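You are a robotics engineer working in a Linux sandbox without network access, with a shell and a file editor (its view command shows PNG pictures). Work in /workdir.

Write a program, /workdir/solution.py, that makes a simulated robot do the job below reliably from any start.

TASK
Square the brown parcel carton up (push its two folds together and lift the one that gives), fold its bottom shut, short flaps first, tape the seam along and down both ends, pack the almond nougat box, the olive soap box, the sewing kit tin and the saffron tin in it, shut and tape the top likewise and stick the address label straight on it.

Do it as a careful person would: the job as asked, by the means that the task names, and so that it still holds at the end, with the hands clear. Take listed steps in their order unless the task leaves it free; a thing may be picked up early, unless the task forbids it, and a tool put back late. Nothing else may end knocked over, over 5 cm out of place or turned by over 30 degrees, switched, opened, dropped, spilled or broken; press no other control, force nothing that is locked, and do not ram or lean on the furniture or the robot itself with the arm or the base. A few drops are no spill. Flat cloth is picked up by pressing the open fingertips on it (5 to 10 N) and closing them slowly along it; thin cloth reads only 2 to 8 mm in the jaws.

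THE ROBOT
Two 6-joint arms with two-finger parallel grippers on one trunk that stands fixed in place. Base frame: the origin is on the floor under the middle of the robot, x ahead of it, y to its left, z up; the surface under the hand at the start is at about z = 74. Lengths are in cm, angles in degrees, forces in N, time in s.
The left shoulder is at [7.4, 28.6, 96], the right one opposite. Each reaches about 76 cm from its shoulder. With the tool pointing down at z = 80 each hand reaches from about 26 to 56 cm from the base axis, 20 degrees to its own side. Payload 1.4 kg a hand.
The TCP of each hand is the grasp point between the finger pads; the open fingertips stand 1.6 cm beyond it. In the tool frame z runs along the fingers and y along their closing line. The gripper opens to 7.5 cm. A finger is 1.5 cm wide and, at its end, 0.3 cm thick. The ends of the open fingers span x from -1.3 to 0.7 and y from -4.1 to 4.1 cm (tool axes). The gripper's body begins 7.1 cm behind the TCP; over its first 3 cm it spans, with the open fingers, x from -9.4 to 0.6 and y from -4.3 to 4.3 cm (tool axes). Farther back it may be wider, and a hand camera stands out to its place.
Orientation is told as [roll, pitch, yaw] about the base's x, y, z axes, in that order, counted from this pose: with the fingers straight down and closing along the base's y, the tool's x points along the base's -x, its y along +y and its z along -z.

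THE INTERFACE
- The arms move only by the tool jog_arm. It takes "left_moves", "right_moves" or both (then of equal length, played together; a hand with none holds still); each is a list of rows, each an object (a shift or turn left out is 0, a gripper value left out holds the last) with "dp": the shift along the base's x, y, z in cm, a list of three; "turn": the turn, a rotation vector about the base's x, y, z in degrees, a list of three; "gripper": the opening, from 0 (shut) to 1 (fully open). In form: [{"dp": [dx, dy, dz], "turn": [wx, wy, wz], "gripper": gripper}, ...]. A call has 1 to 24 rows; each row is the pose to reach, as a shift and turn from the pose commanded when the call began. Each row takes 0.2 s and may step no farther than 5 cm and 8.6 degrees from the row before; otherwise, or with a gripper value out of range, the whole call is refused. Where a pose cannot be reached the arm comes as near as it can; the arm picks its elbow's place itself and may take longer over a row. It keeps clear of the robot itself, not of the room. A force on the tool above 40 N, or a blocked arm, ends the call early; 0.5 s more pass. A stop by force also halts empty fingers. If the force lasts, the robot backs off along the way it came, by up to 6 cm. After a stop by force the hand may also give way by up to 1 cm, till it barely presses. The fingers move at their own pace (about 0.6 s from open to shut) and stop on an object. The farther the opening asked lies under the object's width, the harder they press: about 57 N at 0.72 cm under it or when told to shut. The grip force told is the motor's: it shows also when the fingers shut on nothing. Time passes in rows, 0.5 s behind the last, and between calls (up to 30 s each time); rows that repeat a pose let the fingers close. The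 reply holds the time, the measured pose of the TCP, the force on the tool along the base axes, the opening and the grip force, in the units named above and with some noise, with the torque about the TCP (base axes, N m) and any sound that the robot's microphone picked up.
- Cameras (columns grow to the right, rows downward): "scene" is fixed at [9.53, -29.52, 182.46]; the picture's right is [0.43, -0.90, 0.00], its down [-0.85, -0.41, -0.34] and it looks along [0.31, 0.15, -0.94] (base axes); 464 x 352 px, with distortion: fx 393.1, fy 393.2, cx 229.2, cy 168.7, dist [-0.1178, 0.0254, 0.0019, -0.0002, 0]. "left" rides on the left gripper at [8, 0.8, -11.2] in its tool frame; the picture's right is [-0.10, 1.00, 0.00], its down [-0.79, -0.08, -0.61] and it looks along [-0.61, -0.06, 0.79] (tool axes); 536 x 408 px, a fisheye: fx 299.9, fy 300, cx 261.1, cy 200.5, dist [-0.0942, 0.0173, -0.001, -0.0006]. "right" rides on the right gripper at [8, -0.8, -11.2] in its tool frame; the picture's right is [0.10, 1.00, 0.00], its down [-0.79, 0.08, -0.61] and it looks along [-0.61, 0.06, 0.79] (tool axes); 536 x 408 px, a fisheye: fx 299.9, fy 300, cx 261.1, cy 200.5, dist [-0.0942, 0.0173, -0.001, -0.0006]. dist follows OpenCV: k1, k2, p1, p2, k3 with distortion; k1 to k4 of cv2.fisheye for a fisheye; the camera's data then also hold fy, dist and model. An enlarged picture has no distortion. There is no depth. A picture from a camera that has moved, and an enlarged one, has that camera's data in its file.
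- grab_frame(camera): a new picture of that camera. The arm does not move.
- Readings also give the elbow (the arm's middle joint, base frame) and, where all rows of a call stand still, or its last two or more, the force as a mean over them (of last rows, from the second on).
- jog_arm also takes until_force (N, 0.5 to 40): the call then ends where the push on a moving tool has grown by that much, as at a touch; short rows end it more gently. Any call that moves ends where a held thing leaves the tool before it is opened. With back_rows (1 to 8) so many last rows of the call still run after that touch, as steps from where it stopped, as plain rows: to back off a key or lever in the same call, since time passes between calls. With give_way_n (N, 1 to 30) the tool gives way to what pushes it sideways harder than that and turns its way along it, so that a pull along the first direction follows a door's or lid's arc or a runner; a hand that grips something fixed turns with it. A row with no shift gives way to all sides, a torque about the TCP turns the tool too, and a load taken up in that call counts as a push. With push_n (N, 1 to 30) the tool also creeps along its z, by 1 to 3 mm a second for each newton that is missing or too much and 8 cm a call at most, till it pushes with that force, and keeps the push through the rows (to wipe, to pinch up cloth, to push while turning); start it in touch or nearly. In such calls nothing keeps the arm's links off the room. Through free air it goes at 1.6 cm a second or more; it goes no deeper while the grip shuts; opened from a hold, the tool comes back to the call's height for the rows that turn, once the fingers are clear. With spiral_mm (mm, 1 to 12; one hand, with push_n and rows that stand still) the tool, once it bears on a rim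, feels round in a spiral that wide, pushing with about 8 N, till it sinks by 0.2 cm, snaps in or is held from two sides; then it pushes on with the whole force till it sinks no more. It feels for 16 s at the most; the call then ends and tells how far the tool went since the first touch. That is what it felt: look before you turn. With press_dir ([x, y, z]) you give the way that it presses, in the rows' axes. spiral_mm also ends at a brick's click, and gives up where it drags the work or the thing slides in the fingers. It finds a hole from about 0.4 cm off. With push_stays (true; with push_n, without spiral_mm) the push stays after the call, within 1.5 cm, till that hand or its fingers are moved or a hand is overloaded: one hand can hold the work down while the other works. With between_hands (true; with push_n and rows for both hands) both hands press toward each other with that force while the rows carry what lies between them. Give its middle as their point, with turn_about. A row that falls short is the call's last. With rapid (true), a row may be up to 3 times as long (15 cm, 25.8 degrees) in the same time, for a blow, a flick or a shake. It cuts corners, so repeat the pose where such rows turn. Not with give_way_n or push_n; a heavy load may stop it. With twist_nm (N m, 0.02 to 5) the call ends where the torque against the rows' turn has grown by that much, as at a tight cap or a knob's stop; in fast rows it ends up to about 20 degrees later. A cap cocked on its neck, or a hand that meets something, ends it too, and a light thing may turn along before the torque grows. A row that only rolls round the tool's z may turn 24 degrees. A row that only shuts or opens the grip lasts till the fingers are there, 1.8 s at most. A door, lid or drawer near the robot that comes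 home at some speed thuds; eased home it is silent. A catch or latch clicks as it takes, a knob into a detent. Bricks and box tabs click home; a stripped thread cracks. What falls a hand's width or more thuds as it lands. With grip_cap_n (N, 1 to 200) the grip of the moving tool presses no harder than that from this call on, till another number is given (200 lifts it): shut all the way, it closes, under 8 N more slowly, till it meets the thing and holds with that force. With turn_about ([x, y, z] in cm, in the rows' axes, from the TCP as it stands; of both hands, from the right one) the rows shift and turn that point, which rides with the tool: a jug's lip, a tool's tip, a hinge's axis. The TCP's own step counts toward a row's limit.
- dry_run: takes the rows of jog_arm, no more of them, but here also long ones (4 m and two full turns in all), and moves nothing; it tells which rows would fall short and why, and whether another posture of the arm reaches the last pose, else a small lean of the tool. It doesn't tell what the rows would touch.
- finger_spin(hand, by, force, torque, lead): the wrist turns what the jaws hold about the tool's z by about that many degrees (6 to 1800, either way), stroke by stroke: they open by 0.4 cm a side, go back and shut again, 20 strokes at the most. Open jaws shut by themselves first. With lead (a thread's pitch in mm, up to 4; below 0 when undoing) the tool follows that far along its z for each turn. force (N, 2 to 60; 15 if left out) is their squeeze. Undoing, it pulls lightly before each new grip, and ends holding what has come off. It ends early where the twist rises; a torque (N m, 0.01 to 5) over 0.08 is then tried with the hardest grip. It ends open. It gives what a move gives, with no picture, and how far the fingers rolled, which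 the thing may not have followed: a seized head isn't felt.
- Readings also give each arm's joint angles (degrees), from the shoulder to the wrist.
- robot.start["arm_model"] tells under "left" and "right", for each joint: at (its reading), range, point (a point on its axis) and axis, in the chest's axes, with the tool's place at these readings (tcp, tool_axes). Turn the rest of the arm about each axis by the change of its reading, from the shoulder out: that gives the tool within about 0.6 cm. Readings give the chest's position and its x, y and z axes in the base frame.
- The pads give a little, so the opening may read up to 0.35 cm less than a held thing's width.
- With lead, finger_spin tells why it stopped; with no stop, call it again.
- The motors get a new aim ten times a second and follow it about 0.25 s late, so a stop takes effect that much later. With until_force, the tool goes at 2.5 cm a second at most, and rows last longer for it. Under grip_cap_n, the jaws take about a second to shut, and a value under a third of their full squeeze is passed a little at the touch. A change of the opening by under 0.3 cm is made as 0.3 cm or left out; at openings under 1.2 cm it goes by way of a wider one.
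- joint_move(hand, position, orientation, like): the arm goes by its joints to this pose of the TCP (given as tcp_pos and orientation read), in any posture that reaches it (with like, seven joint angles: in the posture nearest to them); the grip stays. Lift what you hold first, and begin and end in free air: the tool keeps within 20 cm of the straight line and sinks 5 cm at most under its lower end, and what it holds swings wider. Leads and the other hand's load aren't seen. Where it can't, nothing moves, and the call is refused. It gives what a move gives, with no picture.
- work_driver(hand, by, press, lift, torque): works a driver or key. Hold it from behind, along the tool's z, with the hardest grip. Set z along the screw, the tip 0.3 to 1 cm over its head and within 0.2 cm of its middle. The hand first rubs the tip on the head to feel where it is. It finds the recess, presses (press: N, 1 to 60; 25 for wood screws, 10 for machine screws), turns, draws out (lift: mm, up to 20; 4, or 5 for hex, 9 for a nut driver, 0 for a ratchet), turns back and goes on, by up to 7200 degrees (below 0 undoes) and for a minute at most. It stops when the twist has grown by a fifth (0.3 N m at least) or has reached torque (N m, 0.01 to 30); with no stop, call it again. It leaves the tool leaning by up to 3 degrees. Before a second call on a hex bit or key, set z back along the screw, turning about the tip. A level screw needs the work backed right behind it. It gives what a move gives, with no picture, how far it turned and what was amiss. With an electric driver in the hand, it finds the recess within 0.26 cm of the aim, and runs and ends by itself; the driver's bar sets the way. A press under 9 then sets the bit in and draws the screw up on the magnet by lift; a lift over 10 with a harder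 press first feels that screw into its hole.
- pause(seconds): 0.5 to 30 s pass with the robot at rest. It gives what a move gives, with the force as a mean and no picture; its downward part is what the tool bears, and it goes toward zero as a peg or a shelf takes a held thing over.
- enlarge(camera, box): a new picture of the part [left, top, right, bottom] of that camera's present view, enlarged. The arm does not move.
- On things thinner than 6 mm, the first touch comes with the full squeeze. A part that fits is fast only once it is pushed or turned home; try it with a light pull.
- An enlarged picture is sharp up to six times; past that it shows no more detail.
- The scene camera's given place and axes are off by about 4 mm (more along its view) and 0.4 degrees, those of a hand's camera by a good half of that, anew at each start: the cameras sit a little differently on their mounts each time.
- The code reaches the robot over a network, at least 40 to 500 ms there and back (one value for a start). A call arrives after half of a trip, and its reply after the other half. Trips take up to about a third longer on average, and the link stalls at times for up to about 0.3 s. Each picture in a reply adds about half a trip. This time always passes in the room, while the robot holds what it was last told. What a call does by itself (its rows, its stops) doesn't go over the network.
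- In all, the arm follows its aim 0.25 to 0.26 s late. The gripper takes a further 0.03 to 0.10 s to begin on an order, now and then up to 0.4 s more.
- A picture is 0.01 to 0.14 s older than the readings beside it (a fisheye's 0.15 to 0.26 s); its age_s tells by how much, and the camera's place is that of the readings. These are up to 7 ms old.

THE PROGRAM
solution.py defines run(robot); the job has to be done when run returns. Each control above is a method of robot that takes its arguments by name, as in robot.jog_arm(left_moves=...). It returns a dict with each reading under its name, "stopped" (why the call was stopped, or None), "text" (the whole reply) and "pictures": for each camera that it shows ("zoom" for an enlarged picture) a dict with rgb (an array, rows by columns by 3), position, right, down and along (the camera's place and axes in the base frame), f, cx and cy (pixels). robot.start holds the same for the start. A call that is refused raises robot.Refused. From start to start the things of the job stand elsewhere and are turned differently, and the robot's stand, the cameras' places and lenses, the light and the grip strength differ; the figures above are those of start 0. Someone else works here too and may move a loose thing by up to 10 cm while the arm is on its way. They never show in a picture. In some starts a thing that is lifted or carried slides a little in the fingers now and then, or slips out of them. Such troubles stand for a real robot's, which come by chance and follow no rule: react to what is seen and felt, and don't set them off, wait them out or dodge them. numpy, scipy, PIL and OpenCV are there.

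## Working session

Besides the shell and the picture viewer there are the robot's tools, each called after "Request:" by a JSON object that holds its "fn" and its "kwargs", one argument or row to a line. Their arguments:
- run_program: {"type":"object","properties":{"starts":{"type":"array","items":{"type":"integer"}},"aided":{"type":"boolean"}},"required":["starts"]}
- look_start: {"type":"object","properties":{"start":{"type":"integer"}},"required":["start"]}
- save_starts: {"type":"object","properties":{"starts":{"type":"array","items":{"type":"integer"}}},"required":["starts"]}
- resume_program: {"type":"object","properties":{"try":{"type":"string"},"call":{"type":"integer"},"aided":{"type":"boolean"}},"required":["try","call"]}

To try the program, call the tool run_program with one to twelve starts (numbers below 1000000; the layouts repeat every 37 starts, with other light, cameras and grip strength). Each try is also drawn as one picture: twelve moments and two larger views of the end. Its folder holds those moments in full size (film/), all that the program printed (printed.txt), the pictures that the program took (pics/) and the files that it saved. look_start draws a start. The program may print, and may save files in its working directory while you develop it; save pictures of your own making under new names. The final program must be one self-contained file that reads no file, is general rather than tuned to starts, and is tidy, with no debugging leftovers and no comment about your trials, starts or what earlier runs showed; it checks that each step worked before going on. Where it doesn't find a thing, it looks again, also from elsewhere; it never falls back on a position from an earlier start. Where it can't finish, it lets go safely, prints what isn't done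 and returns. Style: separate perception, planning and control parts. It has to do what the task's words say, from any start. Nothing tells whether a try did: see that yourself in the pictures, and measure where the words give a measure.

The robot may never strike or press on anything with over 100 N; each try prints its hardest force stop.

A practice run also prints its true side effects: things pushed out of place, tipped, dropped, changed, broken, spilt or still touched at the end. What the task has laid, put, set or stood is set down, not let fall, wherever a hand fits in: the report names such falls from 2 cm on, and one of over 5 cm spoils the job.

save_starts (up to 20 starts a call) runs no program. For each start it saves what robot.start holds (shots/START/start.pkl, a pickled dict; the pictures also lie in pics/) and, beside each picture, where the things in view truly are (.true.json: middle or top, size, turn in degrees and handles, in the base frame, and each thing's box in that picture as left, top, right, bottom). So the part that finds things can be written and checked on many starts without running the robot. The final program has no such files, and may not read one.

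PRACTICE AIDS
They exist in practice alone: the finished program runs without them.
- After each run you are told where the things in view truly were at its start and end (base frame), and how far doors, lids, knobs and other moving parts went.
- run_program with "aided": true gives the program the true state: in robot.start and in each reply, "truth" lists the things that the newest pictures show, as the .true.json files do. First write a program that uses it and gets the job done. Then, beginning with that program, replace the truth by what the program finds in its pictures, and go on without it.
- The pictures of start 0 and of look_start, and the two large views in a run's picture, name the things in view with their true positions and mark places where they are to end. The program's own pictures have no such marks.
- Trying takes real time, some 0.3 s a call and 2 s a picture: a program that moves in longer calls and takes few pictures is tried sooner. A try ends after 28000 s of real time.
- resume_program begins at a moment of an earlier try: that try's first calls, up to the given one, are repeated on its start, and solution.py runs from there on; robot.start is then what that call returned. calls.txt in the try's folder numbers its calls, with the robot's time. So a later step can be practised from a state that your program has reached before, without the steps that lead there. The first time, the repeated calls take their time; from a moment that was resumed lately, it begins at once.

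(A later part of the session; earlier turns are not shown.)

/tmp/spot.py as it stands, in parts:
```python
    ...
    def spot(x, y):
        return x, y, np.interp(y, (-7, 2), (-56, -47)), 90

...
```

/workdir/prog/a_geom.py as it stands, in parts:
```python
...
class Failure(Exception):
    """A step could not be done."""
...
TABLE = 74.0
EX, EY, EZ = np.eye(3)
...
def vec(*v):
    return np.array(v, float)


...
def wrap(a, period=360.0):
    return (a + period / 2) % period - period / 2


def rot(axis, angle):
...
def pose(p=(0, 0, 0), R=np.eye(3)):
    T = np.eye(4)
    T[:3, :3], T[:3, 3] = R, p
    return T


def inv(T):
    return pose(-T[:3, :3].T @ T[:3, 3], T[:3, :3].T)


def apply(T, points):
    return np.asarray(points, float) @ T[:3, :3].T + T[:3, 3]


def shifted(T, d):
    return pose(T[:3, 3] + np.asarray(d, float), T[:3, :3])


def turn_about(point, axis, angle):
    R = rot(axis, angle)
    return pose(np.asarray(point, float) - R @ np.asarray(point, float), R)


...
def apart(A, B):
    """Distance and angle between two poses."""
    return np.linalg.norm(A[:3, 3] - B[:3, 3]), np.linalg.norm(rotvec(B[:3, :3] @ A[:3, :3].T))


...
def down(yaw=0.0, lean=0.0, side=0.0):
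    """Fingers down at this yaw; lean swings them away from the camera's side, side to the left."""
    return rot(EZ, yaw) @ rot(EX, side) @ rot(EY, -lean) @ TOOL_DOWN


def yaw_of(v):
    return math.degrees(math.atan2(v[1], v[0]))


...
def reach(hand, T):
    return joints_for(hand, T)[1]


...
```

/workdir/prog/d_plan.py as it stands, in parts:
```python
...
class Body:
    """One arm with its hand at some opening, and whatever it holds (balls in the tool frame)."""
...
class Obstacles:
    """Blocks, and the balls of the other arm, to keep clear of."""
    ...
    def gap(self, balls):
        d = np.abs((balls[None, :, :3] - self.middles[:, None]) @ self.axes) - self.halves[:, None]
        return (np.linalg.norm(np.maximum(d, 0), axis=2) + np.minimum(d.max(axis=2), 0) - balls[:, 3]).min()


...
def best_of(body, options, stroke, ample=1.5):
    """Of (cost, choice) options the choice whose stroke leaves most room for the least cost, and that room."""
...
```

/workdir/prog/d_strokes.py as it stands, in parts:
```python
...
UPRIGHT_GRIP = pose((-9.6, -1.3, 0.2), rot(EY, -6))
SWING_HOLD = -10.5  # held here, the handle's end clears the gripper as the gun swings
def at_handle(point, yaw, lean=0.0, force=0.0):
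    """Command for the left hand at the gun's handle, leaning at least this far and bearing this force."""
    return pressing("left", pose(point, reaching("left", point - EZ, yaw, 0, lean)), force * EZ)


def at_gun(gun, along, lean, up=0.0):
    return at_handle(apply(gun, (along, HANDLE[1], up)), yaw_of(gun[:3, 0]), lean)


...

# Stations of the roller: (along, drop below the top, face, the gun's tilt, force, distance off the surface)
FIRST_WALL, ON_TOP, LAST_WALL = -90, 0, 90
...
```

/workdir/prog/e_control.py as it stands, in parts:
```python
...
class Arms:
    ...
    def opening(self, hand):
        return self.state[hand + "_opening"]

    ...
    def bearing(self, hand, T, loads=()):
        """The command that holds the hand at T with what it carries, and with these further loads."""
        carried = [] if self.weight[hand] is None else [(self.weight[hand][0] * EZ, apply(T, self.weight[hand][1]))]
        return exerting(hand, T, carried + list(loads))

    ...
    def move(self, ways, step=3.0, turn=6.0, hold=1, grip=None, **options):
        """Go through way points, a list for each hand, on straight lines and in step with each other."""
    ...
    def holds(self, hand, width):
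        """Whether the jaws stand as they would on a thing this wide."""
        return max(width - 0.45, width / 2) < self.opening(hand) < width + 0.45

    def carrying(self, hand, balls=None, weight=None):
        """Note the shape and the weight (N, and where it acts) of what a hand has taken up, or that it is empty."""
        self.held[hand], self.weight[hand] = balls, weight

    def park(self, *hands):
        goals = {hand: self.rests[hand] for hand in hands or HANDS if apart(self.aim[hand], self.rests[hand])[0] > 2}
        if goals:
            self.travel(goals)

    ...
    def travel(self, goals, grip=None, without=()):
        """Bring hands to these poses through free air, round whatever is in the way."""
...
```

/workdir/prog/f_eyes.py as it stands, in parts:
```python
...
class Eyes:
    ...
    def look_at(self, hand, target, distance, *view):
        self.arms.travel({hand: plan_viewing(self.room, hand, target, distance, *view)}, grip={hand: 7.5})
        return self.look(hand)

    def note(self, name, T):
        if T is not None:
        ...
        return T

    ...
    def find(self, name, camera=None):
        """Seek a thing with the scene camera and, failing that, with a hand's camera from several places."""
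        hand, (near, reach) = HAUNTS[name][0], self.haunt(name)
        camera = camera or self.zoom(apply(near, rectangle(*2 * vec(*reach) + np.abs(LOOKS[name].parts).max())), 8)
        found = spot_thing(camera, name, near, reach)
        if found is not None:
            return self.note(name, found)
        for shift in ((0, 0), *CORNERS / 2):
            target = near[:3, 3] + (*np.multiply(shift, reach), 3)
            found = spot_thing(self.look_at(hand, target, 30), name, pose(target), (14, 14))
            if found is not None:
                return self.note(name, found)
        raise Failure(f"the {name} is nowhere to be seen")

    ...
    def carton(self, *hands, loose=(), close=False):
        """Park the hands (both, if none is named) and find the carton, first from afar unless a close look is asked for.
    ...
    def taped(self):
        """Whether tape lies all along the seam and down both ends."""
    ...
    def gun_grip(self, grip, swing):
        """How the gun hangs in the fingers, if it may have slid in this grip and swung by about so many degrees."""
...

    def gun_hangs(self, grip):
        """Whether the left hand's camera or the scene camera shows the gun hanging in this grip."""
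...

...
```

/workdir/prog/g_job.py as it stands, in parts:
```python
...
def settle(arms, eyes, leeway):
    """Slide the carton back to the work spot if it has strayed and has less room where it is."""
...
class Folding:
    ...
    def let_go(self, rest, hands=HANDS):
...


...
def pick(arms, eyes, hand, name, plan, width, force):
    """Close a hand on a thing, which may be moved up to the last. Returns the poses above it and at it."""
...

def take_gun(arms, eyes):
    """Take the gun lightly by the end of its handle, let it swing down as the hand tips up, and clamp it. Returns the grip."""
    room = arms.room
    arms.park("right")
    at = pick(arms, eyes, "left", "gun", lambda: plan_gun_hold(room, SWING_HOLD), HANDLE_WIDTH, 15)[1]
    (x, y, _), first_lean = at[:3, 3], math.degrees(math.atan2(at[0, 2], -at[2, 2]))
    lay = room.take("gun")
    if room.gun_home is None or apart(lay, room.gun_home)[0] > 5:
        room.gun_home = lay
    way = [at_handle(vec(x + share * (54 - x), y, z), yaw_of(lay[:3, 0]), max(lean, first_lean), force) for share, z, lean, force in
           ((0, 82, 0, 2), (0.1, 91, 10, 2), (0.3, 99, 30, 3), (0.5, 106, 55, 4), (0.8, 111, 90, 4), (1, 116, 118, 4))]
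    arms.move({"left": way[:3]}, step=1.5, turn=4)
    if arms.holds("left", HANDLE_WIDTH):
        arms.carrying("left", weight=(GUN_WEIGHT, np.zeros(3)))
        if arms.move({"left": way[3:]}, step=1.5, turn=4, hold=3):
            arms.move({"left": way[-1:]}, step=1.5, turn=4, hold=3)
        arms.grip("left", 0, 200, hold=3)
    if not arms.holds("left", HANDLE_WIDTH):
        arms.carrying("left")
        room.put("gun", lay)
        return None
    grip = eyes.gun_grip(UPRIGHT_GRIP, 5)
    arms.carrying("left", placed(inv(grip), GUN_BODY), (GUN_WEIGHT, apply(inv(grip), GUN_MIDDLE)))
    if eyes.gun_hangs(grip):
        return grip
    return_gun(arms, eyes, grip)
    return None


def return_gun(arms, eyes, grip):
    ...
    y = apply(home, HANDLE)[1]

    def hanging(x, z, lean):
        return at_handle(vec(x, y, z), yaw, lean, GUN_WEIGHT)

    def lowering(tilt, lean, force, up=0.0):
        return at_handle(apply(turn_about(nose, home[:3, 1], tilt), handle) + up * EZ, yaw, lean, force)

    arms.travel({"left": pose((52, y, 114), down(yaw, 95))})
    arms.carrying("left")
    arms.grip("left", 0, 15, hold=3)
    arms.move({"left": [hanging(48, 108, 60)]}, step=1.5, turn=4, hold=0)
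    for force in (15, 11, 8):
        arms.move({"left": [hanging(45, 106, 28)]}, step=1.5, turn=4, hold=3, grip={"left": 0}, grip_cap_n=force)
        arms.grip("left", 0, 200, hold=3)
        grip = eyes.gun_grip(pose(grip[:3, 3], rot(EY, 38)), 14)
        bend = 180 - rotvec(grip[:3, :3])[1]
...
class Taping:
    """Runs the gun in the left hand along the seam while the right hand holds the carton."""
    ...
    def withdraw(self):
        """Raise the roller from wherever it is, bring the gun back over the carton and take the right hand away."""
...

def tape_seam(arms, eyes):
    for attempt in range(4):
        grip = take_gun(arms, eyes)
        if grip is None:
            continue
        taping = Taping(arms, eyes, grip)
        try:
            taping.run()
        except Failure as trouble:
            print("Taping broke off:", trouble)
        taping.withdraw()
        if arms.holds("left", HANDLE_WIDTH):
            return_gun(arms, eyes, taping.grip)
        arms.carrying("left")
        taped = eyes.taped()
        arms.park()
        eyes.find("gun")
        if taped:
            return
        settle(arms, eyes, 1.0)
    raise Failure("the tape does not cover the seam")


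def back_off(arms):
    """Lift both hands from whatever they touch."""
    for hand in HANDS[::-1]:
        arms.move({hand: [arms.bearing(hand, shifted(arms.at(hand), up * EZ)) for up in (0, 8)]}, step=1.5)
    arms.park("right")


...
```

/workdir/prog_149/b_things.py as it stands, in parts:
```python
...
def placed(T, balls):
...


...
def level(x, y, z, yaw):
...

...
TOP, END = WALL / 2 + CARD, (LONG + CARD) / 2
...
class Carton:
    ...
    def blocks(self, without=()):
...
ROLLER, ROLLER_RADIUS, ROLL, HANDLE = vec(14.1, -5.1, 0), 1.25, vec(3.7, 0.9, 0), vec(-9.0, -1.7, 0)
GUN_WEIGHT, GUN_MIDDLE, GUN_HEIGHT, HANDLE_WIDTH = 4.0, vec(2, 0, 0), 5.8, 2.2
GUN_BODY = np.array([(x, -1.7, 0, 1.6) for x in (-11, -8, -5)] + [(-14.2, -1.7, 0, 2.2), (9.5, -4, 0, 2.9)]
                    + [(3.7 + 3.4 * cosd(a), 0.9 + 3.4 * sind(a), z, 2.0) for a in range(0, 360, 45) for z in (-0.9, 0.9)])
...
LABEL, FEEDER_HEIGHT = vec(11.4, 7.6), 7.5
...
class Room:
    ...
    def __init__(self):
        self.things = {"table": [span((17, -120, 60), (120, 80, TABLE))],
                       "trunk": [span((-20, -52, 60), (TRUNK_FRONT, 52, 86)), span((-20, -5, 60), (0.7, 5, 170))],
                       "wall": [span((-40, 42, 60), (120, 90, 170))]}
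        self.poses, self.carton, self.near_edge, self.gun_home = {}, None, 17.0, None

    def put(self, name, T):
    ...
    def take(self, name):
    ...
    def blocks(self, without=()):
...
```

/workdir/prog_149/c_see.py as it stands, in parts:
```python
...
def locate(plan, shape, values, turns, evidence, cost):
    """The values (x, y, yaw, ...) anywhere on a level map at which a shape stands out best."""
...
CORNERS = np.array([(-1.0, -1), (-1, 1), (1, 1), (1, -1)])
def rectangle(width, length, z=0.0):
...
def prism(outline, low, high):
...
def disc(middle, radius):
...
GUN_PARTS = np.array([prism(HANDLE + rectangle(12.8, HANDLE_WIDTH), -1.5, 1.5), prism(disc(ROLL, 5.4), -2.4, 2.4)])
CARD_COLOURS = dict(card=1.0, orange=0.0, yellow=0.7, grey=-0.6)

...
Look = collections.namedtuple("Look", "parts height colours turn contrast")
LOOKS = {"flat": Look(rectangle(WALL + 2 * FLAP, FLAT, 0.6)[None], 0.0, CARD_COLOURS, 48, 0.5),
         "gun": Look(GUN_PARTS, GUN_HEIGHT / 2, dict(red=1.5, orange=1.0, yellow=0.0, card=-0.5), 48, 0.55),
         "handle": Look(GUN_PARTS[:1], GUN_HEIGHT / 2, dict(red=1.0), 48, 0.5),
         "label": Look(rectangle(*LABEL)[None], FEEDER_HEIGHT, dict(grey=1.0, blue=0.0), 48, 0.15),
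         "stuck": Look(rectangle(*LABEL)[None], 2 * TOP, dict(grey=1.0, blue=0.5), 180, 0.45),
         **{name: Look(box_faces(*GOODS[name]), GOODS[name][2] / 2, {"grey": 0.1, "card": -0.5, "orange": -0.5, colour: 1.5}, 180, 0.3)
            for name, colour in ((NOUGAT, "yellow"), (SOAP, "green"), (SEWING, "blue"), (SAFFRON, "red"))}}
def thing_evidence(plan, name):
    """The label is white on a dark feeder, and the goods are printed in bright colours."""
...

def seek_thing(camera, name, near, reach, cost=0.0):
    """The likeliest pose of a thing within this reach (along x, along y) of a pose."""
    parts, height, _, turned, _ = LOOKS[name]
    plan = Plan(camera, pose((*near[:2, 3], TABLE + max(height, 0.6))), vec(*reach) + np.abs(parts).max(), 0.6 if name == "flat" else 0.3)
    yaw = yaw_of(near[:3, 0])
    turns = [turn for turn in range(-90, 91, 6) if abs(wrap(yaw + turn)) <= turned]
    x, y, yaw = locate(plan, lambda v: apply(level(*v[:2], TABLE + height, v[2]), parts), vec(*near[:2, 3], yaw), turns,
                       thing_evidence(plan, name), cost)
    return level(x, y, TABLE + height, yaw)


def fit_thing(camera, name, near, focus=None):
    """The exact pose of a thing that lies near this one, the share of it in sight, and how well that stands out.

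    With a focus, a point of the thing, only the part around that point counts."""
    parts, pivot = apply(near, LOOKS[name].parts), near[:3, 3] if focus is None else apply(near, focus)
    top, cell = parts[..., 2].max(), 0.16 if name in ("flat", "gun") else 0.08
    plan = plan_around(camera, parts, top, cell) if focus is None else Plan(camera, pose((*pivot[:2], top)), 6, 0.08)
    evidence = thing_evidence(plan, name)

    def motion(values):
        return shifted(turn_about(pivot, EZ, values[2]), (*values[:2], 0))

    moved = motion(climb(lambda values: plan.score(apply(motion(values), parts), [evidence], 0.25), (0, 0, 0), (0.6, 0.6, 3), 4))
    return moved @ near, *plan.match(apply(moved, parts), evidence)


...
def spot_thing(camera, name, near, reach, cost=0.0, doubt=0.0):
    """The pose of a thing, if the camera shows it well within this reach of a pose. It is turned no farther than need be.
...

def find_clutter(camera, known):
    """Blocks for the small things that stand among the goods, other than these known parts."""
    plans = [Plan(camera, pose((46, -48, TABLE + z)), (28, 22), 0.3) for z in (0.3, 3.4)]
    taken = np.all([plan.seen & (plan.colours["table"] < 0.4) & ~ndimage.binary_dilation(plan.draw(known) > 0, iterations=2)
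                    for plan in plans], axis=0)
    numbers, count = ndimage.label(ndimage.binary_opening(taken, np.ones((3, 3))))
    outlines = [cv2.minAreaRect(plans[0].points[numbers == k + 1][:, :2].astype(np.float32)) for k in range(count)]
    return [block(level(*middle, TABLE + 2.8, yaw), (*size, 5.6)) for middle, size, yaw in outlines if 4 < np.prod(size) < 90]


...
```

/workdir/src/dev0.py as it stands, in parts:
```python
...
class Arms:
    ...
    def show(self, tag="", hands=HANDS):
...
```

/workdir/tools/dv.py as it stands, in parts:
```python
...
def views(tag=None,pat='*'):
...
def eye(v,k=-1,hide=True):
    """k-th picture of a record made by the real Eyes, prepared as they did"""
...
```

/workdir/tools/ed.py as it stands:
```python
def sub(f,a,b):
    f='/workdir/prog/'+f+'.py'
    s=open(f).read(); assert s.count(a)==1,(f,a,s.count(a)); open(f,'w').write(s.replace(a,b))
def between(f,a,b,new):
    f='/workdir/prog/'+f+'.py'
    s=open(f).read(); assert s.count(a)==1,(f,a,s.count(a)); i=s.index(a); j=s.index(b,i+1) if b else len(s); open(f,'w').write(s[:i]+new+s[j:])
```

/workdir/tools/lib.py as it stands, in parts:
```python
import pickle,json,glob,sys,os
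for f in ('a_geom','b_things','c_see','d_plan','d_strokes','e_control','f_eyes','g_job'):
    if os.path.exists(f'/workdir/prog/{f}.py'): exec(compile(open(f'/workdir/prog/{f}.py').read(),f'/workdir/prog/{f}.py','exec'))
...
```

View /workdir/v/m.png

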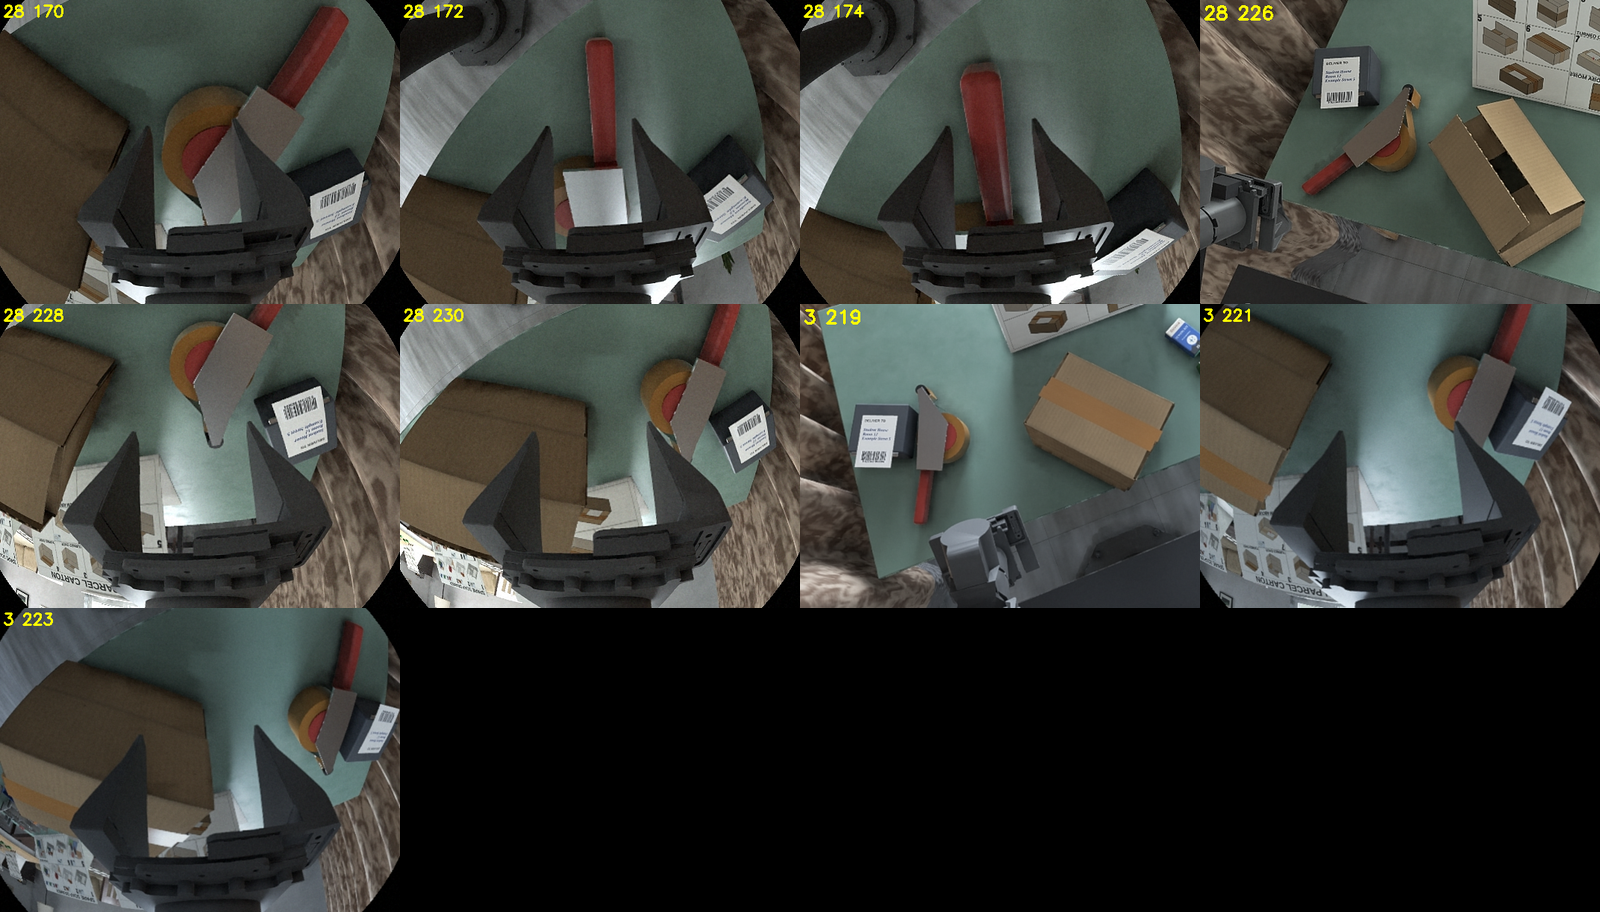

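```bash
cd /workdir; export OMP_NUM_THREADS=1 OPENBLAS_NUM_THREADS=1; sed -n '/^def reaching/,/^def /p;/^def reach(/,/^def /p' prog/a_geom.py prog/d_strokes.py; cat > /tmp/e.py <<'E'
exec(open('/workdir/tools/ed.py').read())
sub('b_things','''GUN_BODY = np.array(''','''UPTURNED = pose((0, 0, -0.2), rot(EY, -4) @ rot(EX, 180))  # how it lies when it has fallen with its side plate on top
GUN_BODY = np.array(''')
sub('c_see','''CARD_COLOURS = dict(''','''UPTURNED_PARTS = np.array([prism(HANDLE + rectangle(11.7, HANDLE_WIDTH) - 0.55 * EX, -1.5, 1.5),
                           prism([point for point in disc(ROLL, 5.4) if point[1] > 2.2], -2.4, 2.4)])
GUN_COLOURS = dict(red=1.5, orange=1.0, yellow=0.0, card=-0.5)
CARD_COLOURS = dict(''')
sub('c_see','''         "gun": Look(GUN_PARTS, GUN_HEIGHT / 2, dict(red=1.5, orange=1.0, yellow=0.0, card=-0.5), 48, 0.55),
         "handle": Look(GUN_PARTS[:1], GUN_HEIGHT / 2, dict(red=1.0), 48, 0.5),''','''         "gun": Look(GUN_PARTS, GUN_HEIGHT / 2, GUN_COLOURS, 180, 0.55),
         "upturned": Look(UPTURNED_PARTS, GUN_HEIGHT / 2, GUN_COLOURS, 180, 0.55),
         "handle": Look(GUN_PARTS[:1], GUN_HEIGHT / 2, dict(red=1.0), 42, 0.5),''')
sub('c_see','''"stuck": Look(rectangle(*LABEL)[None], 2 * TOP, dict(grey=1.0, blue=0.5), 180, 0.45)''','''"stuck": Look(rectangle(*LABEL)[None], 2 * TOP, dict(grey=1.0, blue=0.5), 90, 0.45)''')
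sub('c_see','''colour: 1.5}, 180, 0.3)''','''colour: 1.5}, 90, 0.3)''')
between('c_see','''    yaw = yaw_of(near[:3, 0])
    turns = [turn''','''def fit_thing''','''    yaw = yaw_of(near[:3, 0])
    lay = pose(R=rot(EZ, -yaw) @ near[:3, :3])
    turns = [turn for turn in range(-180, 181, 6) if abs(turn + yaw * (name in ("flat", "label"))) <= turned]
    x, y, yaw = locate(plan, lambda v: apply(level(*v[:2], TABLE + height, v[2]) @ lay, parts), vec(*near[:2, 3], yaw), turns,
                       thing_evidence(plan, name), cost)
    return level(x, y, TABLE + height, yaw) @ lay


''')
sub('c_see','''def find_clutter(''','''def spot_gun(camera, near, reach):
    """The gun's pose, whichever side is up, if the camera shows it and its handle well within this reach of a place."""
    found, best = None, 0.0
    for name, lay in (("gun", pose()), ("upturned", UPTURNED)):
        T, share, contrast = fit_thing(camera, name, seek_thing(camera, name, pose(near[:3, 3]) @ lay, reach))
        handle, *shown = fit_thing(camera, "handle", T)
        print(name, np.round(T[:3,3],1), round(yaw_of(T[:3,0])), round(share,2), round(contrast,2), np.round(shown,2), np.round(apart(T,handle),1)) if DBG else None
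        if share > 0.45 and contrast > max(LOOKS[name].contrast, best) and min(shown) > 0.4:
            found, best = T, contrast
    return found


def find_clutter(''')
E
python3 /tmp/e.py; cat > /tmp/a.py <<'E'
exec(open('/workdir/tools/dv.py').read())
import time
DBG=True
for run,lo in (('149_start28',165),('149_start3',190),('149_start20',170)):
    for v in views(None,run):
        if v['n']>=lo and v['tag'] in('find',) and v['args'][-1]=='gun' and v['pics']:
            t=v['truth'].get('red tape gun',{})
            for k in range(len(v['pics'])):
                print('==',run,v['pics'][k],t.get('centre'),t.get('yaw'),t.get('tilt'))
                cam=eye(v,k); t0=time.time()
                sh=((0,0),(0,0),*CORNERS/2)[k]
                T=spot_gun(cam,level(50+18*sh[0],27+16*sh[1],74,0),(18,16) if k==0 else (14,14)); print('->',None if T is None else (np.round(T[:3,3],1),round(yaw_of(T[:3,0])),round(T[2,2])),round(time.time()-t0,1))
E
python3 /tmp/a.py
```

```text
def reach(hand, T):
    return joints_for(hand, T)[1]


JOINT_STIFFNESS = vec(80, 80, 80, 10, 10, 10)


def jacobian(hand, q):
def reaching(hand, point, yaw=0.0, side=0.0, least=6.0):
    """Fingers as nearly down as the arm allows with its fingertips at this point."""
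    leans = least + np.arange(0, 54, 2.0)
    spares = [min(reach(hand, tip_at(point, down(yaw, lean, side))), 9.0) for lean in leans]
    return down(yaw, leans[np.argmax(spares)], side)


def squeezing(left, right, force, yaw=0.0, leans=(0, 0), down_forces=(2, 0)):
== 149_start28 (226, 'zoom') [45.6, 32.9, 76.7] -35.0 176
gun [45.7 31.6 76.9] -53 1.0 0.43 [1.   0.77] [ 3.7 18.8]
upturned [45.9 32.3 76.9] -34 1.0 0.86 [1.   0.77] [0.6 3. ]
-> (array([45.9, 32.3, 76.9]), -34, -1) 1.8
== 149_start28 (228, 'left') [45.6, 32.9, 76.7] -35.0 176
gun [45.3 32.5 76.9] -60 0.85 0.38 [0.29 0.88] [ 3.4 24.4]
upturned [45.1 32.7 76.9] -34 0.68 0.94 [0.29 0.9 ] [1.1 0.7]
-> None 1.1
== 149_start28 (230, 'left') [45.6, 32.9, 76.7] -35.0 176
gun [45.8 31.8 76.9] -54 0.92 0.44 [0.79 0.92] [ 4.  20.6]
upturned [45.8 32.7 76.9] -34 0.9 0.95 [0.82 0.94] [1.3 3. ]
-> (array([45.8, 32.7, 76.9]), -34, -1) 1.1
== 149_start28 (232, 'left') [45.6, 32.9, 76.7] -35.0 176
gun [39.4 35.1 76.9] 123 0.99 0.33 [0.  0.5] [15.7  3. ]
upturned [45.4 32.7 76.9] -35 0.89 0.96 [1.   0.85] [0.1 0.4]
-> (array([45.4, 32.7, 76.9]), -35, -1) 1.5
== 149_start28 (234, 'left') [45.6, 32.9, 76.7] -35.0 176
gun [41.9 17.2 76.9] 136 0.4 0.35 [0.   0.01] [ 4.1 38.6]
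upturned [50.2 19.2 76.9] -59 0.76 0.33 [0.2  0.76] [ 4. 18.]
-> None 1.1
== 149_start28 (236, 'left') [45.6, 32.9, 76.7] -35.0 176
gun [36.3 14.3 76.9] -120 0.0 0.02 [0. 0.] [0. 0.]
upturned [33.3  7.4 76.9] 75 0.0 0.21 [0. 0.] [0. 0.]
-> None 1.0
== 149_start3 (219, 'zoom') [51.9, 38.6, 76.7] -24.0 176
gun [51.4 38.6 76.9] -43 1.0 0.36 [1.  0.8] [ 3.6 19.5]
upturned [51.6 39.1 76.9] -23 1.0 0.93 [1.   0.82] [0.2 0.7]
-> (array([51.6, 39.1, 76.9]), -23, -1) 1.6
== 149_start3 (221, 'left') [51.9, 38.6, 76.7] -24.0 176
gun [43.7 39.7 76.9] 148 0.63 0.39 [0.99 0.91] [12.2  3.8]
upturned [51.9 39.2 76.9] -23 0.88 0.95 [0.77 0.91] [1.1 0. ]
-> (array([51.9, 39.2, 76.9]), -23, -1) 1.5
== 149_start3 (223, 'left') [51.9, 38.6, 76.7] -24.0 176
gun [45.4 39.7 76.9] 146 0.98 0.38 [0.92 0.89] [12.8 11.2]
upturned [52.1 39.2 76.9] -22 0.99 0.92 [0.95 0.88] [0.7 3.4]
-> (array([52.1, 39.2, 76.9]), -22, -1) 1.5
== 149_start3 (225, 'left') [51.9, 38.6, 76.7] -24.0 176
gun [45.2 40.9 76.9] 139 0.97 0.33 [0.86 0.8 ] [13.2  4.5]
upturned [51.7 39.2 76.9] -24 0.98 0.81 [0.94 0.89] [0.1 0.4]
-> (array([51.7, 39.2, 76.9]), -24, -1) 1.3
== 149_start3 (227, 'left') [51.9, 38.6, 76.7] -24.0 176
gun [43.5 37.3 76.9] 157 0.23 0.68 [0.75 0.47] [1.4 6. ]
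upturned [51.8 39.1 76.9] -23 0.61 0.78 [0.12 0.94] [1.2 3. ]
-> None 1.0
== 149_start3 (229, 'left') [51.9, 38.6, 76.7] -24.0 176
gun [45.1 30.2 76.9] -171 0.12 0.74 [0.23 0.72] [3.4 3. ]
upturned [51.  37.8 76.9] -6 0.27 0.87 [0. 0.] [0. 0.]
-> None 1.0
== 149_start20 (222, 'zoom') [42.5, 31.3, 76.9] 5.0 0
gun [72.1 43.8 76.9] 27 1.0 0.35 [0.   0.49] [14.9  0.4]
upturned [67.9 43.3 76.9] 63 1.0 0.41 [0. 0.] [17.6 10.5]
-> None 1.4
== 149_start20 (224, 'left') [42.5, 31.3, 76.9] 5.0 0
gun [42.6 31.7 76.9] 7 0.81 0.97 [0.17 0.92] [0.3 1.5]
upturned [44.4 28.6 76.9] 110 0.99 0.39 [0. 0.] [10.2  0. ]
-> None 1.0
== 149_start20 (450, 'zoom') [37.0, 28.4, 76.9] -22.0 0
gun [18.8 33.2 76.9] 138 0.18 0.71 [0.5  0.61] [0.2 1.5]
upturned [24.7 30.6 76.9] -28 0.26 0.71 [0.  0.5] [0.6 5.2]
-> None 1.7
== 149_start20 (452, 'left') [37.0, 28.4, 76.9] -22.0 0
gun [42.2 24.6 76.9] 101 0.74 0.65 [0. 0.] [12.3  0. ]
upturned [37.1 25.8 76.9] 73 0.6 0.53 [0.  0.5] [0.3 1.5]
-> None 0.9
```

```bash
cd /workdir; export OMP_NUM_THREADS=1 OPENBLAS_NUM_THREADS=1; cat > /tmp/a.py <<'E'
exec(open('/workdir/tools/dv.py').read())
import time
DBG=False
part=int(sys.argv[1]); seen=set(); k=0
V=[v for pat in ('14[0-9]*','13[0-9]*') for v in views('find',pat) if v['args'][0]=='gun' and v['pics'] and v['pics'][0][1]=='zoom' and 'red tape gun' in v['truth'] and 'mounts' in v['before']]
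for v in V:
    key=(v['start'],v['n']>100)
    if key in seen: continue
    seen.add(key); k+=1
    if k%2!=part: continue
    t=v['truth']['red tape gun']
    try: cam=eye(v,0)
    except Exception as e: continue
    T=spot_gun(cam,level(50,27,74,0),(18,16))
    err=None if T is None else (round(float(np.hypot(*(T[:2,3]-t['centre'][:2]))),1),round(wrap(yaw_of(T[:3,0])-t['yaw'])),round(T[2,2]))
    if err is None or err[0]>1.2 or abs(err[1])>4 or err[2]<0 or len(v['pics'])>1:
        print(v['run'],v['n'],len(v['pics']),t['centre'],t['yaw'],err); DBG=True; spot_gun(cam,level(50,27,74,0),(18,16)); DBG=False
print(k)
E
python3 /tmp/a.py 0 > /tmp/o0 2>&1 & python3 /tmp/a.py 1 > /tmp/o1 2>&1; wait; cat /tmp/o0 /tmp/o1
```

```text
143_start41 228 2 [42.5, 14.0, 76.9] -1.0 None
gun [42.7 14.1 76.9] 0 0.85 0.28 [0.98 0.4 ] [0.2 0. ]
upturned [43.  14.4 76.9] 12 0.78 0.29 [0.98 0.39] [0.2 0.4]
145_start31 346 4 [34.0, 13.4, 76.7] -172.0 (0.0, 0, -1)
gun [34.1 13.8 76.9] 167 1.0 0.36 [1.   0.74] [ 3.9 19.9]
upturned [34.  13.4 76.9] -172 1.0 0.8 [1.   0.76] [0.1 0. ]
149_start28 236 6 [45.6, 32.9, 76.7] -35.0 (0.7, 1, -1)
gun [45.7 31.6 76.9] -53 1.0 0.43 [1.   0.77] [ 3.7 18.8]
upturned [45.9 32.3 76.9] -34 1.0 0.86 [1.   0.77] [0.6 3. ]
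29
147_start9 233 2 [47.0, 20.2, 76.9] -2.0 None
gun [54.3 18.3 76.9] 24 1.0 0.35 [0. 0.] [18.7 36. ]
upturned [47.6 19.3 76.9] 4 0.99 0.43 [0.99 0.45] [0. 0.]
149_start20 224 2 [42.5, 31.3, 76.9] 5.0 None
gun [72.1 43.8 76.9] 27 1.0 0.35 [0.   0.49] [14.9  0.4]
upturned [67.9 43.3 76.9] 63 1.0 0.41 [0. 0.] [17.6 10.5]
149_start3 229 6 [51.9, 38.6, 76.7] -24.0 (0.6, 1, -1)
gun [51.4 38.6 76.9] -43 1.0 0.36 [1.  0.8] [ 3.6 19.5]
upturned [51.6 39.1 76.9] -23 1.0 0.93 [1.   0.82] [0.2 0.7]
136_start35 209 2 [62.2, 31.5, 78.9] -52.0 (1.2, 12, -1)
gun [51.3  8.7 76.9] 30 1.0 0.24 [0. 0.] [12.  0.]
upturned [63.3 31.7 76.9] -40 1.0 0.6 [0.99 0.88] [0.8 0.8]
29
```

```bash
cd /workdir; export OMP_NUM_THREADS=1 OPENBLAS_NUM_THREADS=1; cat > /tmp/e.py <<'E'
exec(open('/workdir/tools/ed.py').read())
between('c_see','''        handle, *shown = fit_thing(camera, "handle", T)''','''            found, best = T, contrast''','''        if share > 0.45 and contrast > max(LOOKS[name].contrast, best) and min(fit_thing(camera, "handle", T)[1:]) > 0.4:
''')
sub('f_eyes','''        found = spot_thing(camera, name, near, reach)
        if found is not None:
            return self.note(name, found)
        for shift in ((0, 0), *CORNERS / 2):
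            target = near[:3, 3] + (*np.multiply(shift, reach), 3)
            found = spot_thing(self.look_at(hand, target, 30), name, pose(target), (14, 14))
            if found is not None:
                return self.note(name, found)
        raise''','''        spot = spot_gun if name == "gun" else spot_thing
        found = spot(camera, name, near, reach)
        if found is None and name == "gun":
            found = spot(self.look("scene"), name, level(44, 10, TABLE, 0), (26, 40))
        if found is not None:
            return self.note(name, found)
        for shift in ((0, 0), *CORNERS / 2):
            target = near[:3, 3] + (*np.multiply(shift, reach), 3)
            found = spot(self.look_at(hand, target, 30), name, pose(target), (14, 14))
            if found is not None:
                return self.note(name, found)
        raise''')
between('c_see','''def spot_gun(''','''def find_clutter(''','''def spot_gun(camera, name, near, reach):
    """The same for the gun, which may have fallen: it may be turned any way, with either side up. Its handle has to show."""
    found, best = None, 0.0
    for look, lay in ((name, pose()), ("upturned", UPTURNED)):
        T, share, contrast = fit_thing(camera, look, seek_thing(camera, look, pose(near[:3, 3]) @ lay, reach, turned=180))
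        if share > 0.45 and contrast > max(LOOKS[look].contrast, best) and min(fit_thing(camera, "handle", T)[1:]) > 0.4:
            found, best = T, contrast
    return found


''')
sub('c_see','''def seek_thing(camera, name, near, reach, cost=0.0):
    """The likeliest pose of a thing within this reach (along x, along y) of a pose."""
    parts, height, _, turned, _ = LOOKS[name]''','''def seek_thing(camera, name, near, reach, cost=0.0, turned=None):
    """The likeliest pose of a thing within this reach (along x, along y) of a pose, and with the same side up."""
    parts, height, _, usual, _ = LOOKS[name]''')
sub('c_see','''if abs(turn + yaw * (name in ("flat", "label"))) <= turned]''','''if abs(turn + yaw * (name in ("flat", "label"))) <= (turned or usual)]''')
sub('c_see','''GUN_COLOURS, 180, 0.55),
         "upturned": Look(UPTURNED_PARTS, GUN_HEIGHT / 2, GUN_COLOURS, 180, 0.55),''','''GUN_COLOURS, 48, 0.55),
         "upturned": Look(UPTURNED_PARTS, GUN_HEIGHT / 2, GUN_COLOURS, 48, 0.55),''')
between('d_strokes','''def at_gun(''','''# Stations of the roller''','''def at_gun(gun, along, lean, up=0.0, turn=0.0):
    point = np.maximum(apply(gun, (along, HANDLE[1], 0)), (-np.inf, -np.inf, TABLE + 2.4))
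    return at_handle(point + up * EZ, yaw_of(gun[:3, 0]) + turn, lean)


def working_turn(gun):
    """How the hand has to be turned against the lying gun for the roller to face along the seam in the end."""
    return 180 * (gun[2, 2] < 0)


def plan_gun_hold(room, along, turn=0.0):
    """Poses above and at the handle of the lying gun, this far along it, and the opening."""
    obstacles = Obstacles(room.blocks(("gun", "table")))

    def poses(lean):
        return [at_gun(room.poses["gun"], along, lean, up, turn) for up in (7, 0)]

    options = [(lean / 25, lean) for lean in (0, 8, 16)]
    return *poses(best_of(Body("left", 5.5), options, lambda lean: [(T, obstacles) for T in poses(lean)], 1.0)[0]), 5.5


def plan_gun_turn(room):
    """None if the hand can take the gun as it has to; else a free place near by where it can take it either way round."""
    gun, obstacles = room.poses["gun"], Obstacles(room.blocks(("gun", "table")))
    if reach("left", at_gun(gun, SWING_HOLD, 0, 0, working_turn(gun))) > 2:
        return None
    places = [level(x, y, TABLE + GUN_HEIGHT / 2, yaw) @ (UPTURNED if working_turn(gun) else pose())
              for x in np.arange(room.near_edge + 9, 58, 3) for y in np.arange(room.poses["label"][1, 3] - 6, 10, -3)
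              for yaw in range(-120, 121, 12) if abs(yaw) > 40]
    options = [(np.dot(apart(gun, T), (1, 0.1)) / 20, T) for T in places if obstacles.gap(placed(T, GUN_BODY)) > 1.5]
    place, spare = best_of(Body("left", 5.5), options, lambda T: [(at_gun(T, SWING_HOLD, 0, up, turn), obstacles)
                                                                  for up in (0, 7) for turn in (0, 180)], 2.0)
    if spare < 0:
        raise Failure("there is no room to turn the fallen tape gun")
    return place


''')
between('g_job','''def take_gun(''','''    arms.travel({"left": pose((52, y, 114)''','''def lift_gun(arms, eyes, along, turn):
    """Lift the gun as it lies, in the hardest grip. Returns that grip."""
    above, at = pick(arms, eyes, "left", "gun", lambda: plan_gun_hold(arms.room, along, turn), HANDLE_WIDTH, 200)
    grip = inv(arms.room.take("gun")) @ at
    arms.carrying("left", placed(inv(grip), GUN_BODY), (GUN_WEIGHT, apply(inv(grip), GUN_MIDDLE)))
    arms.move({"left": [arms.bearing("left", above)]}, step=1.5)
    return grip


def turn_gun(arms, eyes):
    """If the gun has fallen so that the wrist cannot turn as far as it would have to, lay it down where it can."""
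    room, place = arms.room, plan_gun_turn(arms.room)
    if place is None:
        return
    at = place @ lift_gun(arms, eyes, -8.5, 180 - working_turn(place))
    arms.travel({"left": shifted(at, 7 * EZ)})
    arms.move({"left": [arms.bearing("left", shifted(at, EZ)), at]}, step=1.0, hold=2)
    arms.carrying("left")
    arms.grip("left", 5.5)
    arms.move({"left": [shifted(at, 7 * EZ)]})
    room.put("gun", place)


def swing_gun(arms, eyes):
    """Take the gun lightly by the end of its handle and let it swing down as the hand tips up."""
    room = arms.room
    at = pick(arms, eyes, "left", "gun", lambda: plan_gun_hold(room, SWING_HOLD), HANDLE_WIDTH, 15)[1]
    lay, first_lean = room.take("gun"), math.degrees(math.asin(np.hypot(*at[:2, 2])))
    if room.gun_home is None or (apart(lay, room.gun_home)[0] > 5 and not room.gun_fell):
        room.gun_home = lay
    first, last = vec(*at[:2, 3], yaw_of(lay[:3, 0])), vec(54, apply(room.gun_home, HANDLE)[1], yaw_of(room.gun_home[:3, 0]))
    way = []
    for share, z, lean, force in ((0, 82, 0, 2), (0.1, 91, 10, 2), (0.3, 99, 30, 3), (0.5, 106, 55, 4), (0.8, 111, 90, 4), (1, 116, 118, 4)):
        x, y, yaw = first + (share, share, min(1.6 * share, 1)) * (last - first)
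        way.append(at_handle(vec(x, y, z), yaw, max(lean, first_lean), force))
    arms.move({"left": way[:3]}, step=1.5, turn=4)
    arms.carrying("left", weight=(GUN_WEIGHT, np.zeros(3)))
    if arms.holds("left", HANDLE_WIDTH) and arms.move({"left": way[3:]}, step=1.5, turn=4, hold=3):
        arms.move({"left": way[-1:]}, step=1.5, turn=4, hold=3)


def take_gun(arms, eyes):
    """Get the gun to hang from the left hand, nose down, and clamp it. Returns the grip, or None if it has slipped."""
    room = arms.room
    arms.park("right")
    turn_gun(arms, eyes)
    if working_turn(room.poses["gun"]):
        lift_gun(arms, eyes, UPRIGHT_GRIP[0, 3], 180)
        arms.travel({"left": pose((54, apply(room.gun_home, HANDLE)[1], 116), down(0, 118))})
        arms.grip("left", 0, 15, hold=5)
    else:
        swing_gun(arms, eyes)
    arms.grip("left", 0, 200, hold=3)
    if not arms.holds("left", HANDLE_WIDTH):
        return None
    grip = eyes.gun_grip(UPRIGHT_GRIP, 5)
    arms.carrying("left", placed(inv(grip), GUN_BODY), (GUN_WEIGHT, apply(inv(grip), GUN_MIDDLE)))
    if eyes.gun_hangs(grip):
        return grip
    return_gun(arms, eyes, grip)
    return None


def return_gun(arms, eyes, grip):
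    """Let the gun swing part of the way back in the fingers, stand its nose on the table and lay it down."""
    home = shifted(arms.room.gun_home, (-0.7, 0.7, 0))  # the nose skids a little as the gun comes down
    yaw, nose = yaw_of(home[:3, 0]), apply(home, (15.3, 0, -GUN_HEIGHT / 2))
    y = apply(home, HANDLE)[1]

    def hanging(x, z, lean):
        return at_handle(vec(x, y, z), yaw, lean, GUN_WEIGHT)

    def lowering(tilt, lean, force, up=0.0):
        return at_handle(apply(turn_about(nose, home[:3, 1], tilt), handle) + up * EZ, yaw, lean, force)

''')
sub('g_job','''        arms.grip("left", 0, 200, hold=3)
        grip = eyes.gun_grip(pose(grip[:3, 3], rot(EY, 38)), 14)''','''        arms.grip("left", 0, 200, hold=3)
        if not arms.holds("left", HANDLE_WIDTH):
            return
        grip = eyes.gun_grip(pose(grip[:3, 3], rot(EY, 38)), 14)''')
between('g_job','''def tape_seam(''','''def back_off(''','''def seek_gun(arms, eyes):
    """Find the gun once the hand is rid of it. Returns whether it lies about where it belongs."""
    room = arms.room
    arms.carrying("left")
    arms.park()
    room.gun_fell = np.greater(apart(eyes.find("gun"), room.gun_home), (5, 25)).any()
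    return not room.gun_fell


def use_gun(arms, eyes, grip):
    """Run the gun along the seam and put it back. Returns whether the tape lies as it should."""
    taping = Taping(arms, eyes, grip)
    try:
        taping.run()
    except Failure as trouble:
        print("Taping broke off:", trouble)
    taping.withdraw()
    if arms.holds("left", HANDLE_WIDTH):
        return_gun(arms, eyes, taping.grip)
    arms.carrying("left")
    return eyes.taped()


def tape_seam(arms, eyes):
    runs = 0
    for attempt in range(9):
        grip = take_gun(arms, eyes)
        runs += grip is not None
        if grip is not None and use_gun(arms, eyes, grip):
            return tidy_gun(arms, eyes)
        if runs == 4:
            break
        seek_gun(arms, eyes)
        eyes.carton()
        settle(arms, eyes, 1.0)
    raise Failure("the tape does not cover the seam")


def tidy_gun(arms, eyes):
    """If the gun has slipped on its way back, take it up again and put it in its place."""
    try:
        for attempt in range(3):
            if seek_gun(arms, eyes):
                return
            grip = take_gun(arms, eyes)
            if grip is not None:
                return_gun(arms, eyes, grip)
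        seek_gun(arms, eyes)
    except Failure as trouble:
        print("The tape gun is not back in its place:", trouble)
        let_go(arms, eyes)


''')
sub('b_things','''        self.poses, self.carton, self.near_edge, self.gun_home = {}, None, 17.0, None''','''        self.poses, self.carton, self.near_edge = {}, None, 17.0
        self.gun_home, self.gun_fell = None, False''')
E
python3 /tmp/e.py; grep -n "class Failure" prog/*.py; sed -n '120,200p' dev/log.py
```

```text
prog/a_geom.py:14:class Failure(Exception):
            a.record(method, args=keep, result=None if isinstance(result, Camera) else result, before=before, phase=phase())
            try: text = result if isinstance(result, str) else report(a, self, before, result, *keep)
            except Exception as e: text = 'report failed ' + repr(e)
            if text is not None: log(f'  [{a.n}]', method, text, *([f'cpu {dt:.0f}'] if (dt := _time.process_time() - t0) > 8 else []))
    outer.__name__ = method; setattr(Eyes, method, outer)
def rep_carton(a, e, before, result, *hands):
    new, old = a.room.carton, Carton(*before['room']['carton'])
    place, w, up, low, tilt, dz = true_carton(a.truth(), new)
    return f'{phase().split("/")[0]} {r1(new.place)} moved {r1((new.place - old.place)[:3])} err {r1((new.place - place)[:3])} corner {90 - new.skew:.0f}/{w} tilt {tilt} dz {dz} {up} {low if new.lower else ""}'
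def rep_grip(a, e, before, g, *args):
    T = a.truth(); s = f'{r1(g[:3, 3])} {rotvec(g[:3, :3])[1]:.1f}'
    if 'red tape gun' not in T: return s
    tool = a.at('left'); G = true_gun(T, tool[:3, 1]); t = inv(G) @ tool
    return s + f' true {r1(t[:3, 3])} {rotvec(t[:3, :3])[1]:.1f} roller err {r1(apply(tool @ inv(g), ROLLER) - apply(G, ROLLER))}'
def rep_roller(a, e, before, seen, grip, *args):
    T = a.truth(); tool = a.at('left'); C = inv(a.room.carton.T)[:3, :3]; read = apply(tool @ inv(grip), ROLLER)
    if 'red tape gun' not in T: return 'no truth ' + ('None' if seen is None else f'{r1(C @ (seen - read))}')
    true = apply(true_gun(T, tool[:3, 1]), ROLLER)
    return f'read err {r1(C @ (read - true))} seen err ' + ('None' if seen is None else f'{r1(C @ (seen - true))}') + f' true n {apply(inv(a.room.carton.T), true)[0]:.1f}'
def rep_packed(a, e, before, result, name):
    T, C = a.truth(), inv(a.room.carton.T)
    return f'{result} ' + str([(k.split()[1], r1(apply(C, T[k]['centre'])), T[k].get('tilt')) for k in GOODS if k in T and k not in a.room.things])
def rep_stuck(a, e, before, result, place):
    t = a.truth().get('address label'); C = a.room.carton
    return ('None' if result is None else f'{r1(apply(inv(C.T), result[:3, 3]))} {wrap(yaw_of(result[:3, 0]) - C.yaw, 90):.0f}') + ('' if not t else f" true {r1(apply(inv(C.T), t['centre']))} {wrap(t['yaw'] - C.yaw, 90):.0f} tilt {t['tilt']}")
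seen_rep = lambda name: lambda a, e, before, T, *args: (n := name or args[-1]).split()[min(1, n.count(' '))] + (' UNSEEN' if T is None else f' {r1(T[:2, 3])} {yaw_of(T[:3, 0]):.0f} ' + off_true(a, n, T))
watch('find', seen_rep(None)); watch('flat', seen_rep('flat')); watch('close_look', seen_rep(None))
watch('calibrate', lambda a, e, *x: f"{[r1(BIAS[h][:6]) for h in HANDS]} flat {off_true(a, 'flat', a.room.poses['flat'])} scene {r1(apply(e.mounts['scene'], (42, 0, 74)) - (42, 0, 74))} {CAL}"); watch('bounds', lambda a, e, *x: f'edge {a.room.near_edge:.1f} leaflet {r1(a.room.things["leaflet"][0][0][:2, 3])}')
watch('goods', lambda a, e, *x: f'clutter {len(a.room.things["clutter"])}')
watch('carton', rep_carton); watch('gun_grip', rep_grip); watch('sight_roller', rep_roller); watch('flat_stays', lambda a, e, b, r: str(r)); watch('packed', rep_packed); watch('stuck_label', rep_stuck)
watch('gun_hangs', lambda a, e, b, r, g: None if r else 'False')
for m in ('flaps_stay', 'shows', 'bottom_up', 'taped', 'astray'): watch(m, lambda a, e, before, result, *args: f'{args} {result}')
watch('seam_covered', lambda a, e, b, r, close: f'close={close} {r}')
if globals().get('BOTH'):
    _sc, _fs = Eyes.seam_covered, Eyes.flaps_stay
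    def seam_covered(self, close):
        r = _sc(self, close)
        if r and not close: _sc(self, True)
        return r
    def flaps_stay(self, sides, usual):
        r = _fs(self, sides, usual); keep = self.arms.room.carton
        self.carton(loose=sides, close=True); got = [int(self.room.carton.upper[s]) for s in sides]
        log('  close flaps', sides, got, min(got) > usual - 17); self.room.carton = keep
        return r
    Eyes.seam_covered, Eyes.flaps_stay = seam_covered, flaps_stay
watch('held_label', lambda a, e, before, M, near: 'None' if M is None else f'{r1((M @ near - near)[:3, 3])} {r1(rotvec(M[:3, :3]))}')

def run(robot):
    arms = Arms(robot, Room()); eyes = Eyes(arms); first, last = 0, globals().get('LAST', 99); snaps = {}
    R = globals().get('RESUME')
    if R:
        first, arms.n, arms.aim, arms.rests = R['step'], R['n'], R['aim'], R['rests']; set_room(arms.room, R['room']); eyes.__dict__.update(R['eyes']); BIAS.update(R['bias'])
    try:
        for i, (what, step) in list(enumerate(STEPS))[first:last + 1]:
            snaps[i] = dict(step=i, n=arms.n, aim=dict(arms.aim), rests=dict(arms.rests), room=room_state(arms.room), eyes={k: v for k, v in eyes.__dict__.items() if k in ('mounts', 'greys')}, bias=dict(BIAS))
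            pickle.dump(snaps, open('snaps.pkl', 'wb'))
            log(f'== {i} {what} [{arms.n}] t{arms.state["time_s"]:.0f}')
            step(arms, eyes); arms.dump()
        i += 1
        snaps[i] = dict(step=i, n=arms.n, aim=dict(arms.aim), rests=dict(arms.rests), room=room_state(arms.room), eyes={k: v for k, v in eyes.__dict__.items() if k in ('mounts', 'greys')}, bias=dict(BIAS))
        pickle.dump(snaps, open('snaps.pkl', 'wb'))
        log(f'== done [{arms.n}] t{arms.state["time_s"]:.0f}')
    except Exception as e:
        log('FAILED', arms.n, repr(e), ' < '.join(f'{f.name}:{f.lineno}' for f in traceback.extract_tb(e.__traceback__)[::-1])); print('FAILED', what, repr(e))
        if isinstance(e, (Failure, robot.Refused)) and globals().get('LETGO'): let_go(arms, eyes)
    arms.dump()
```

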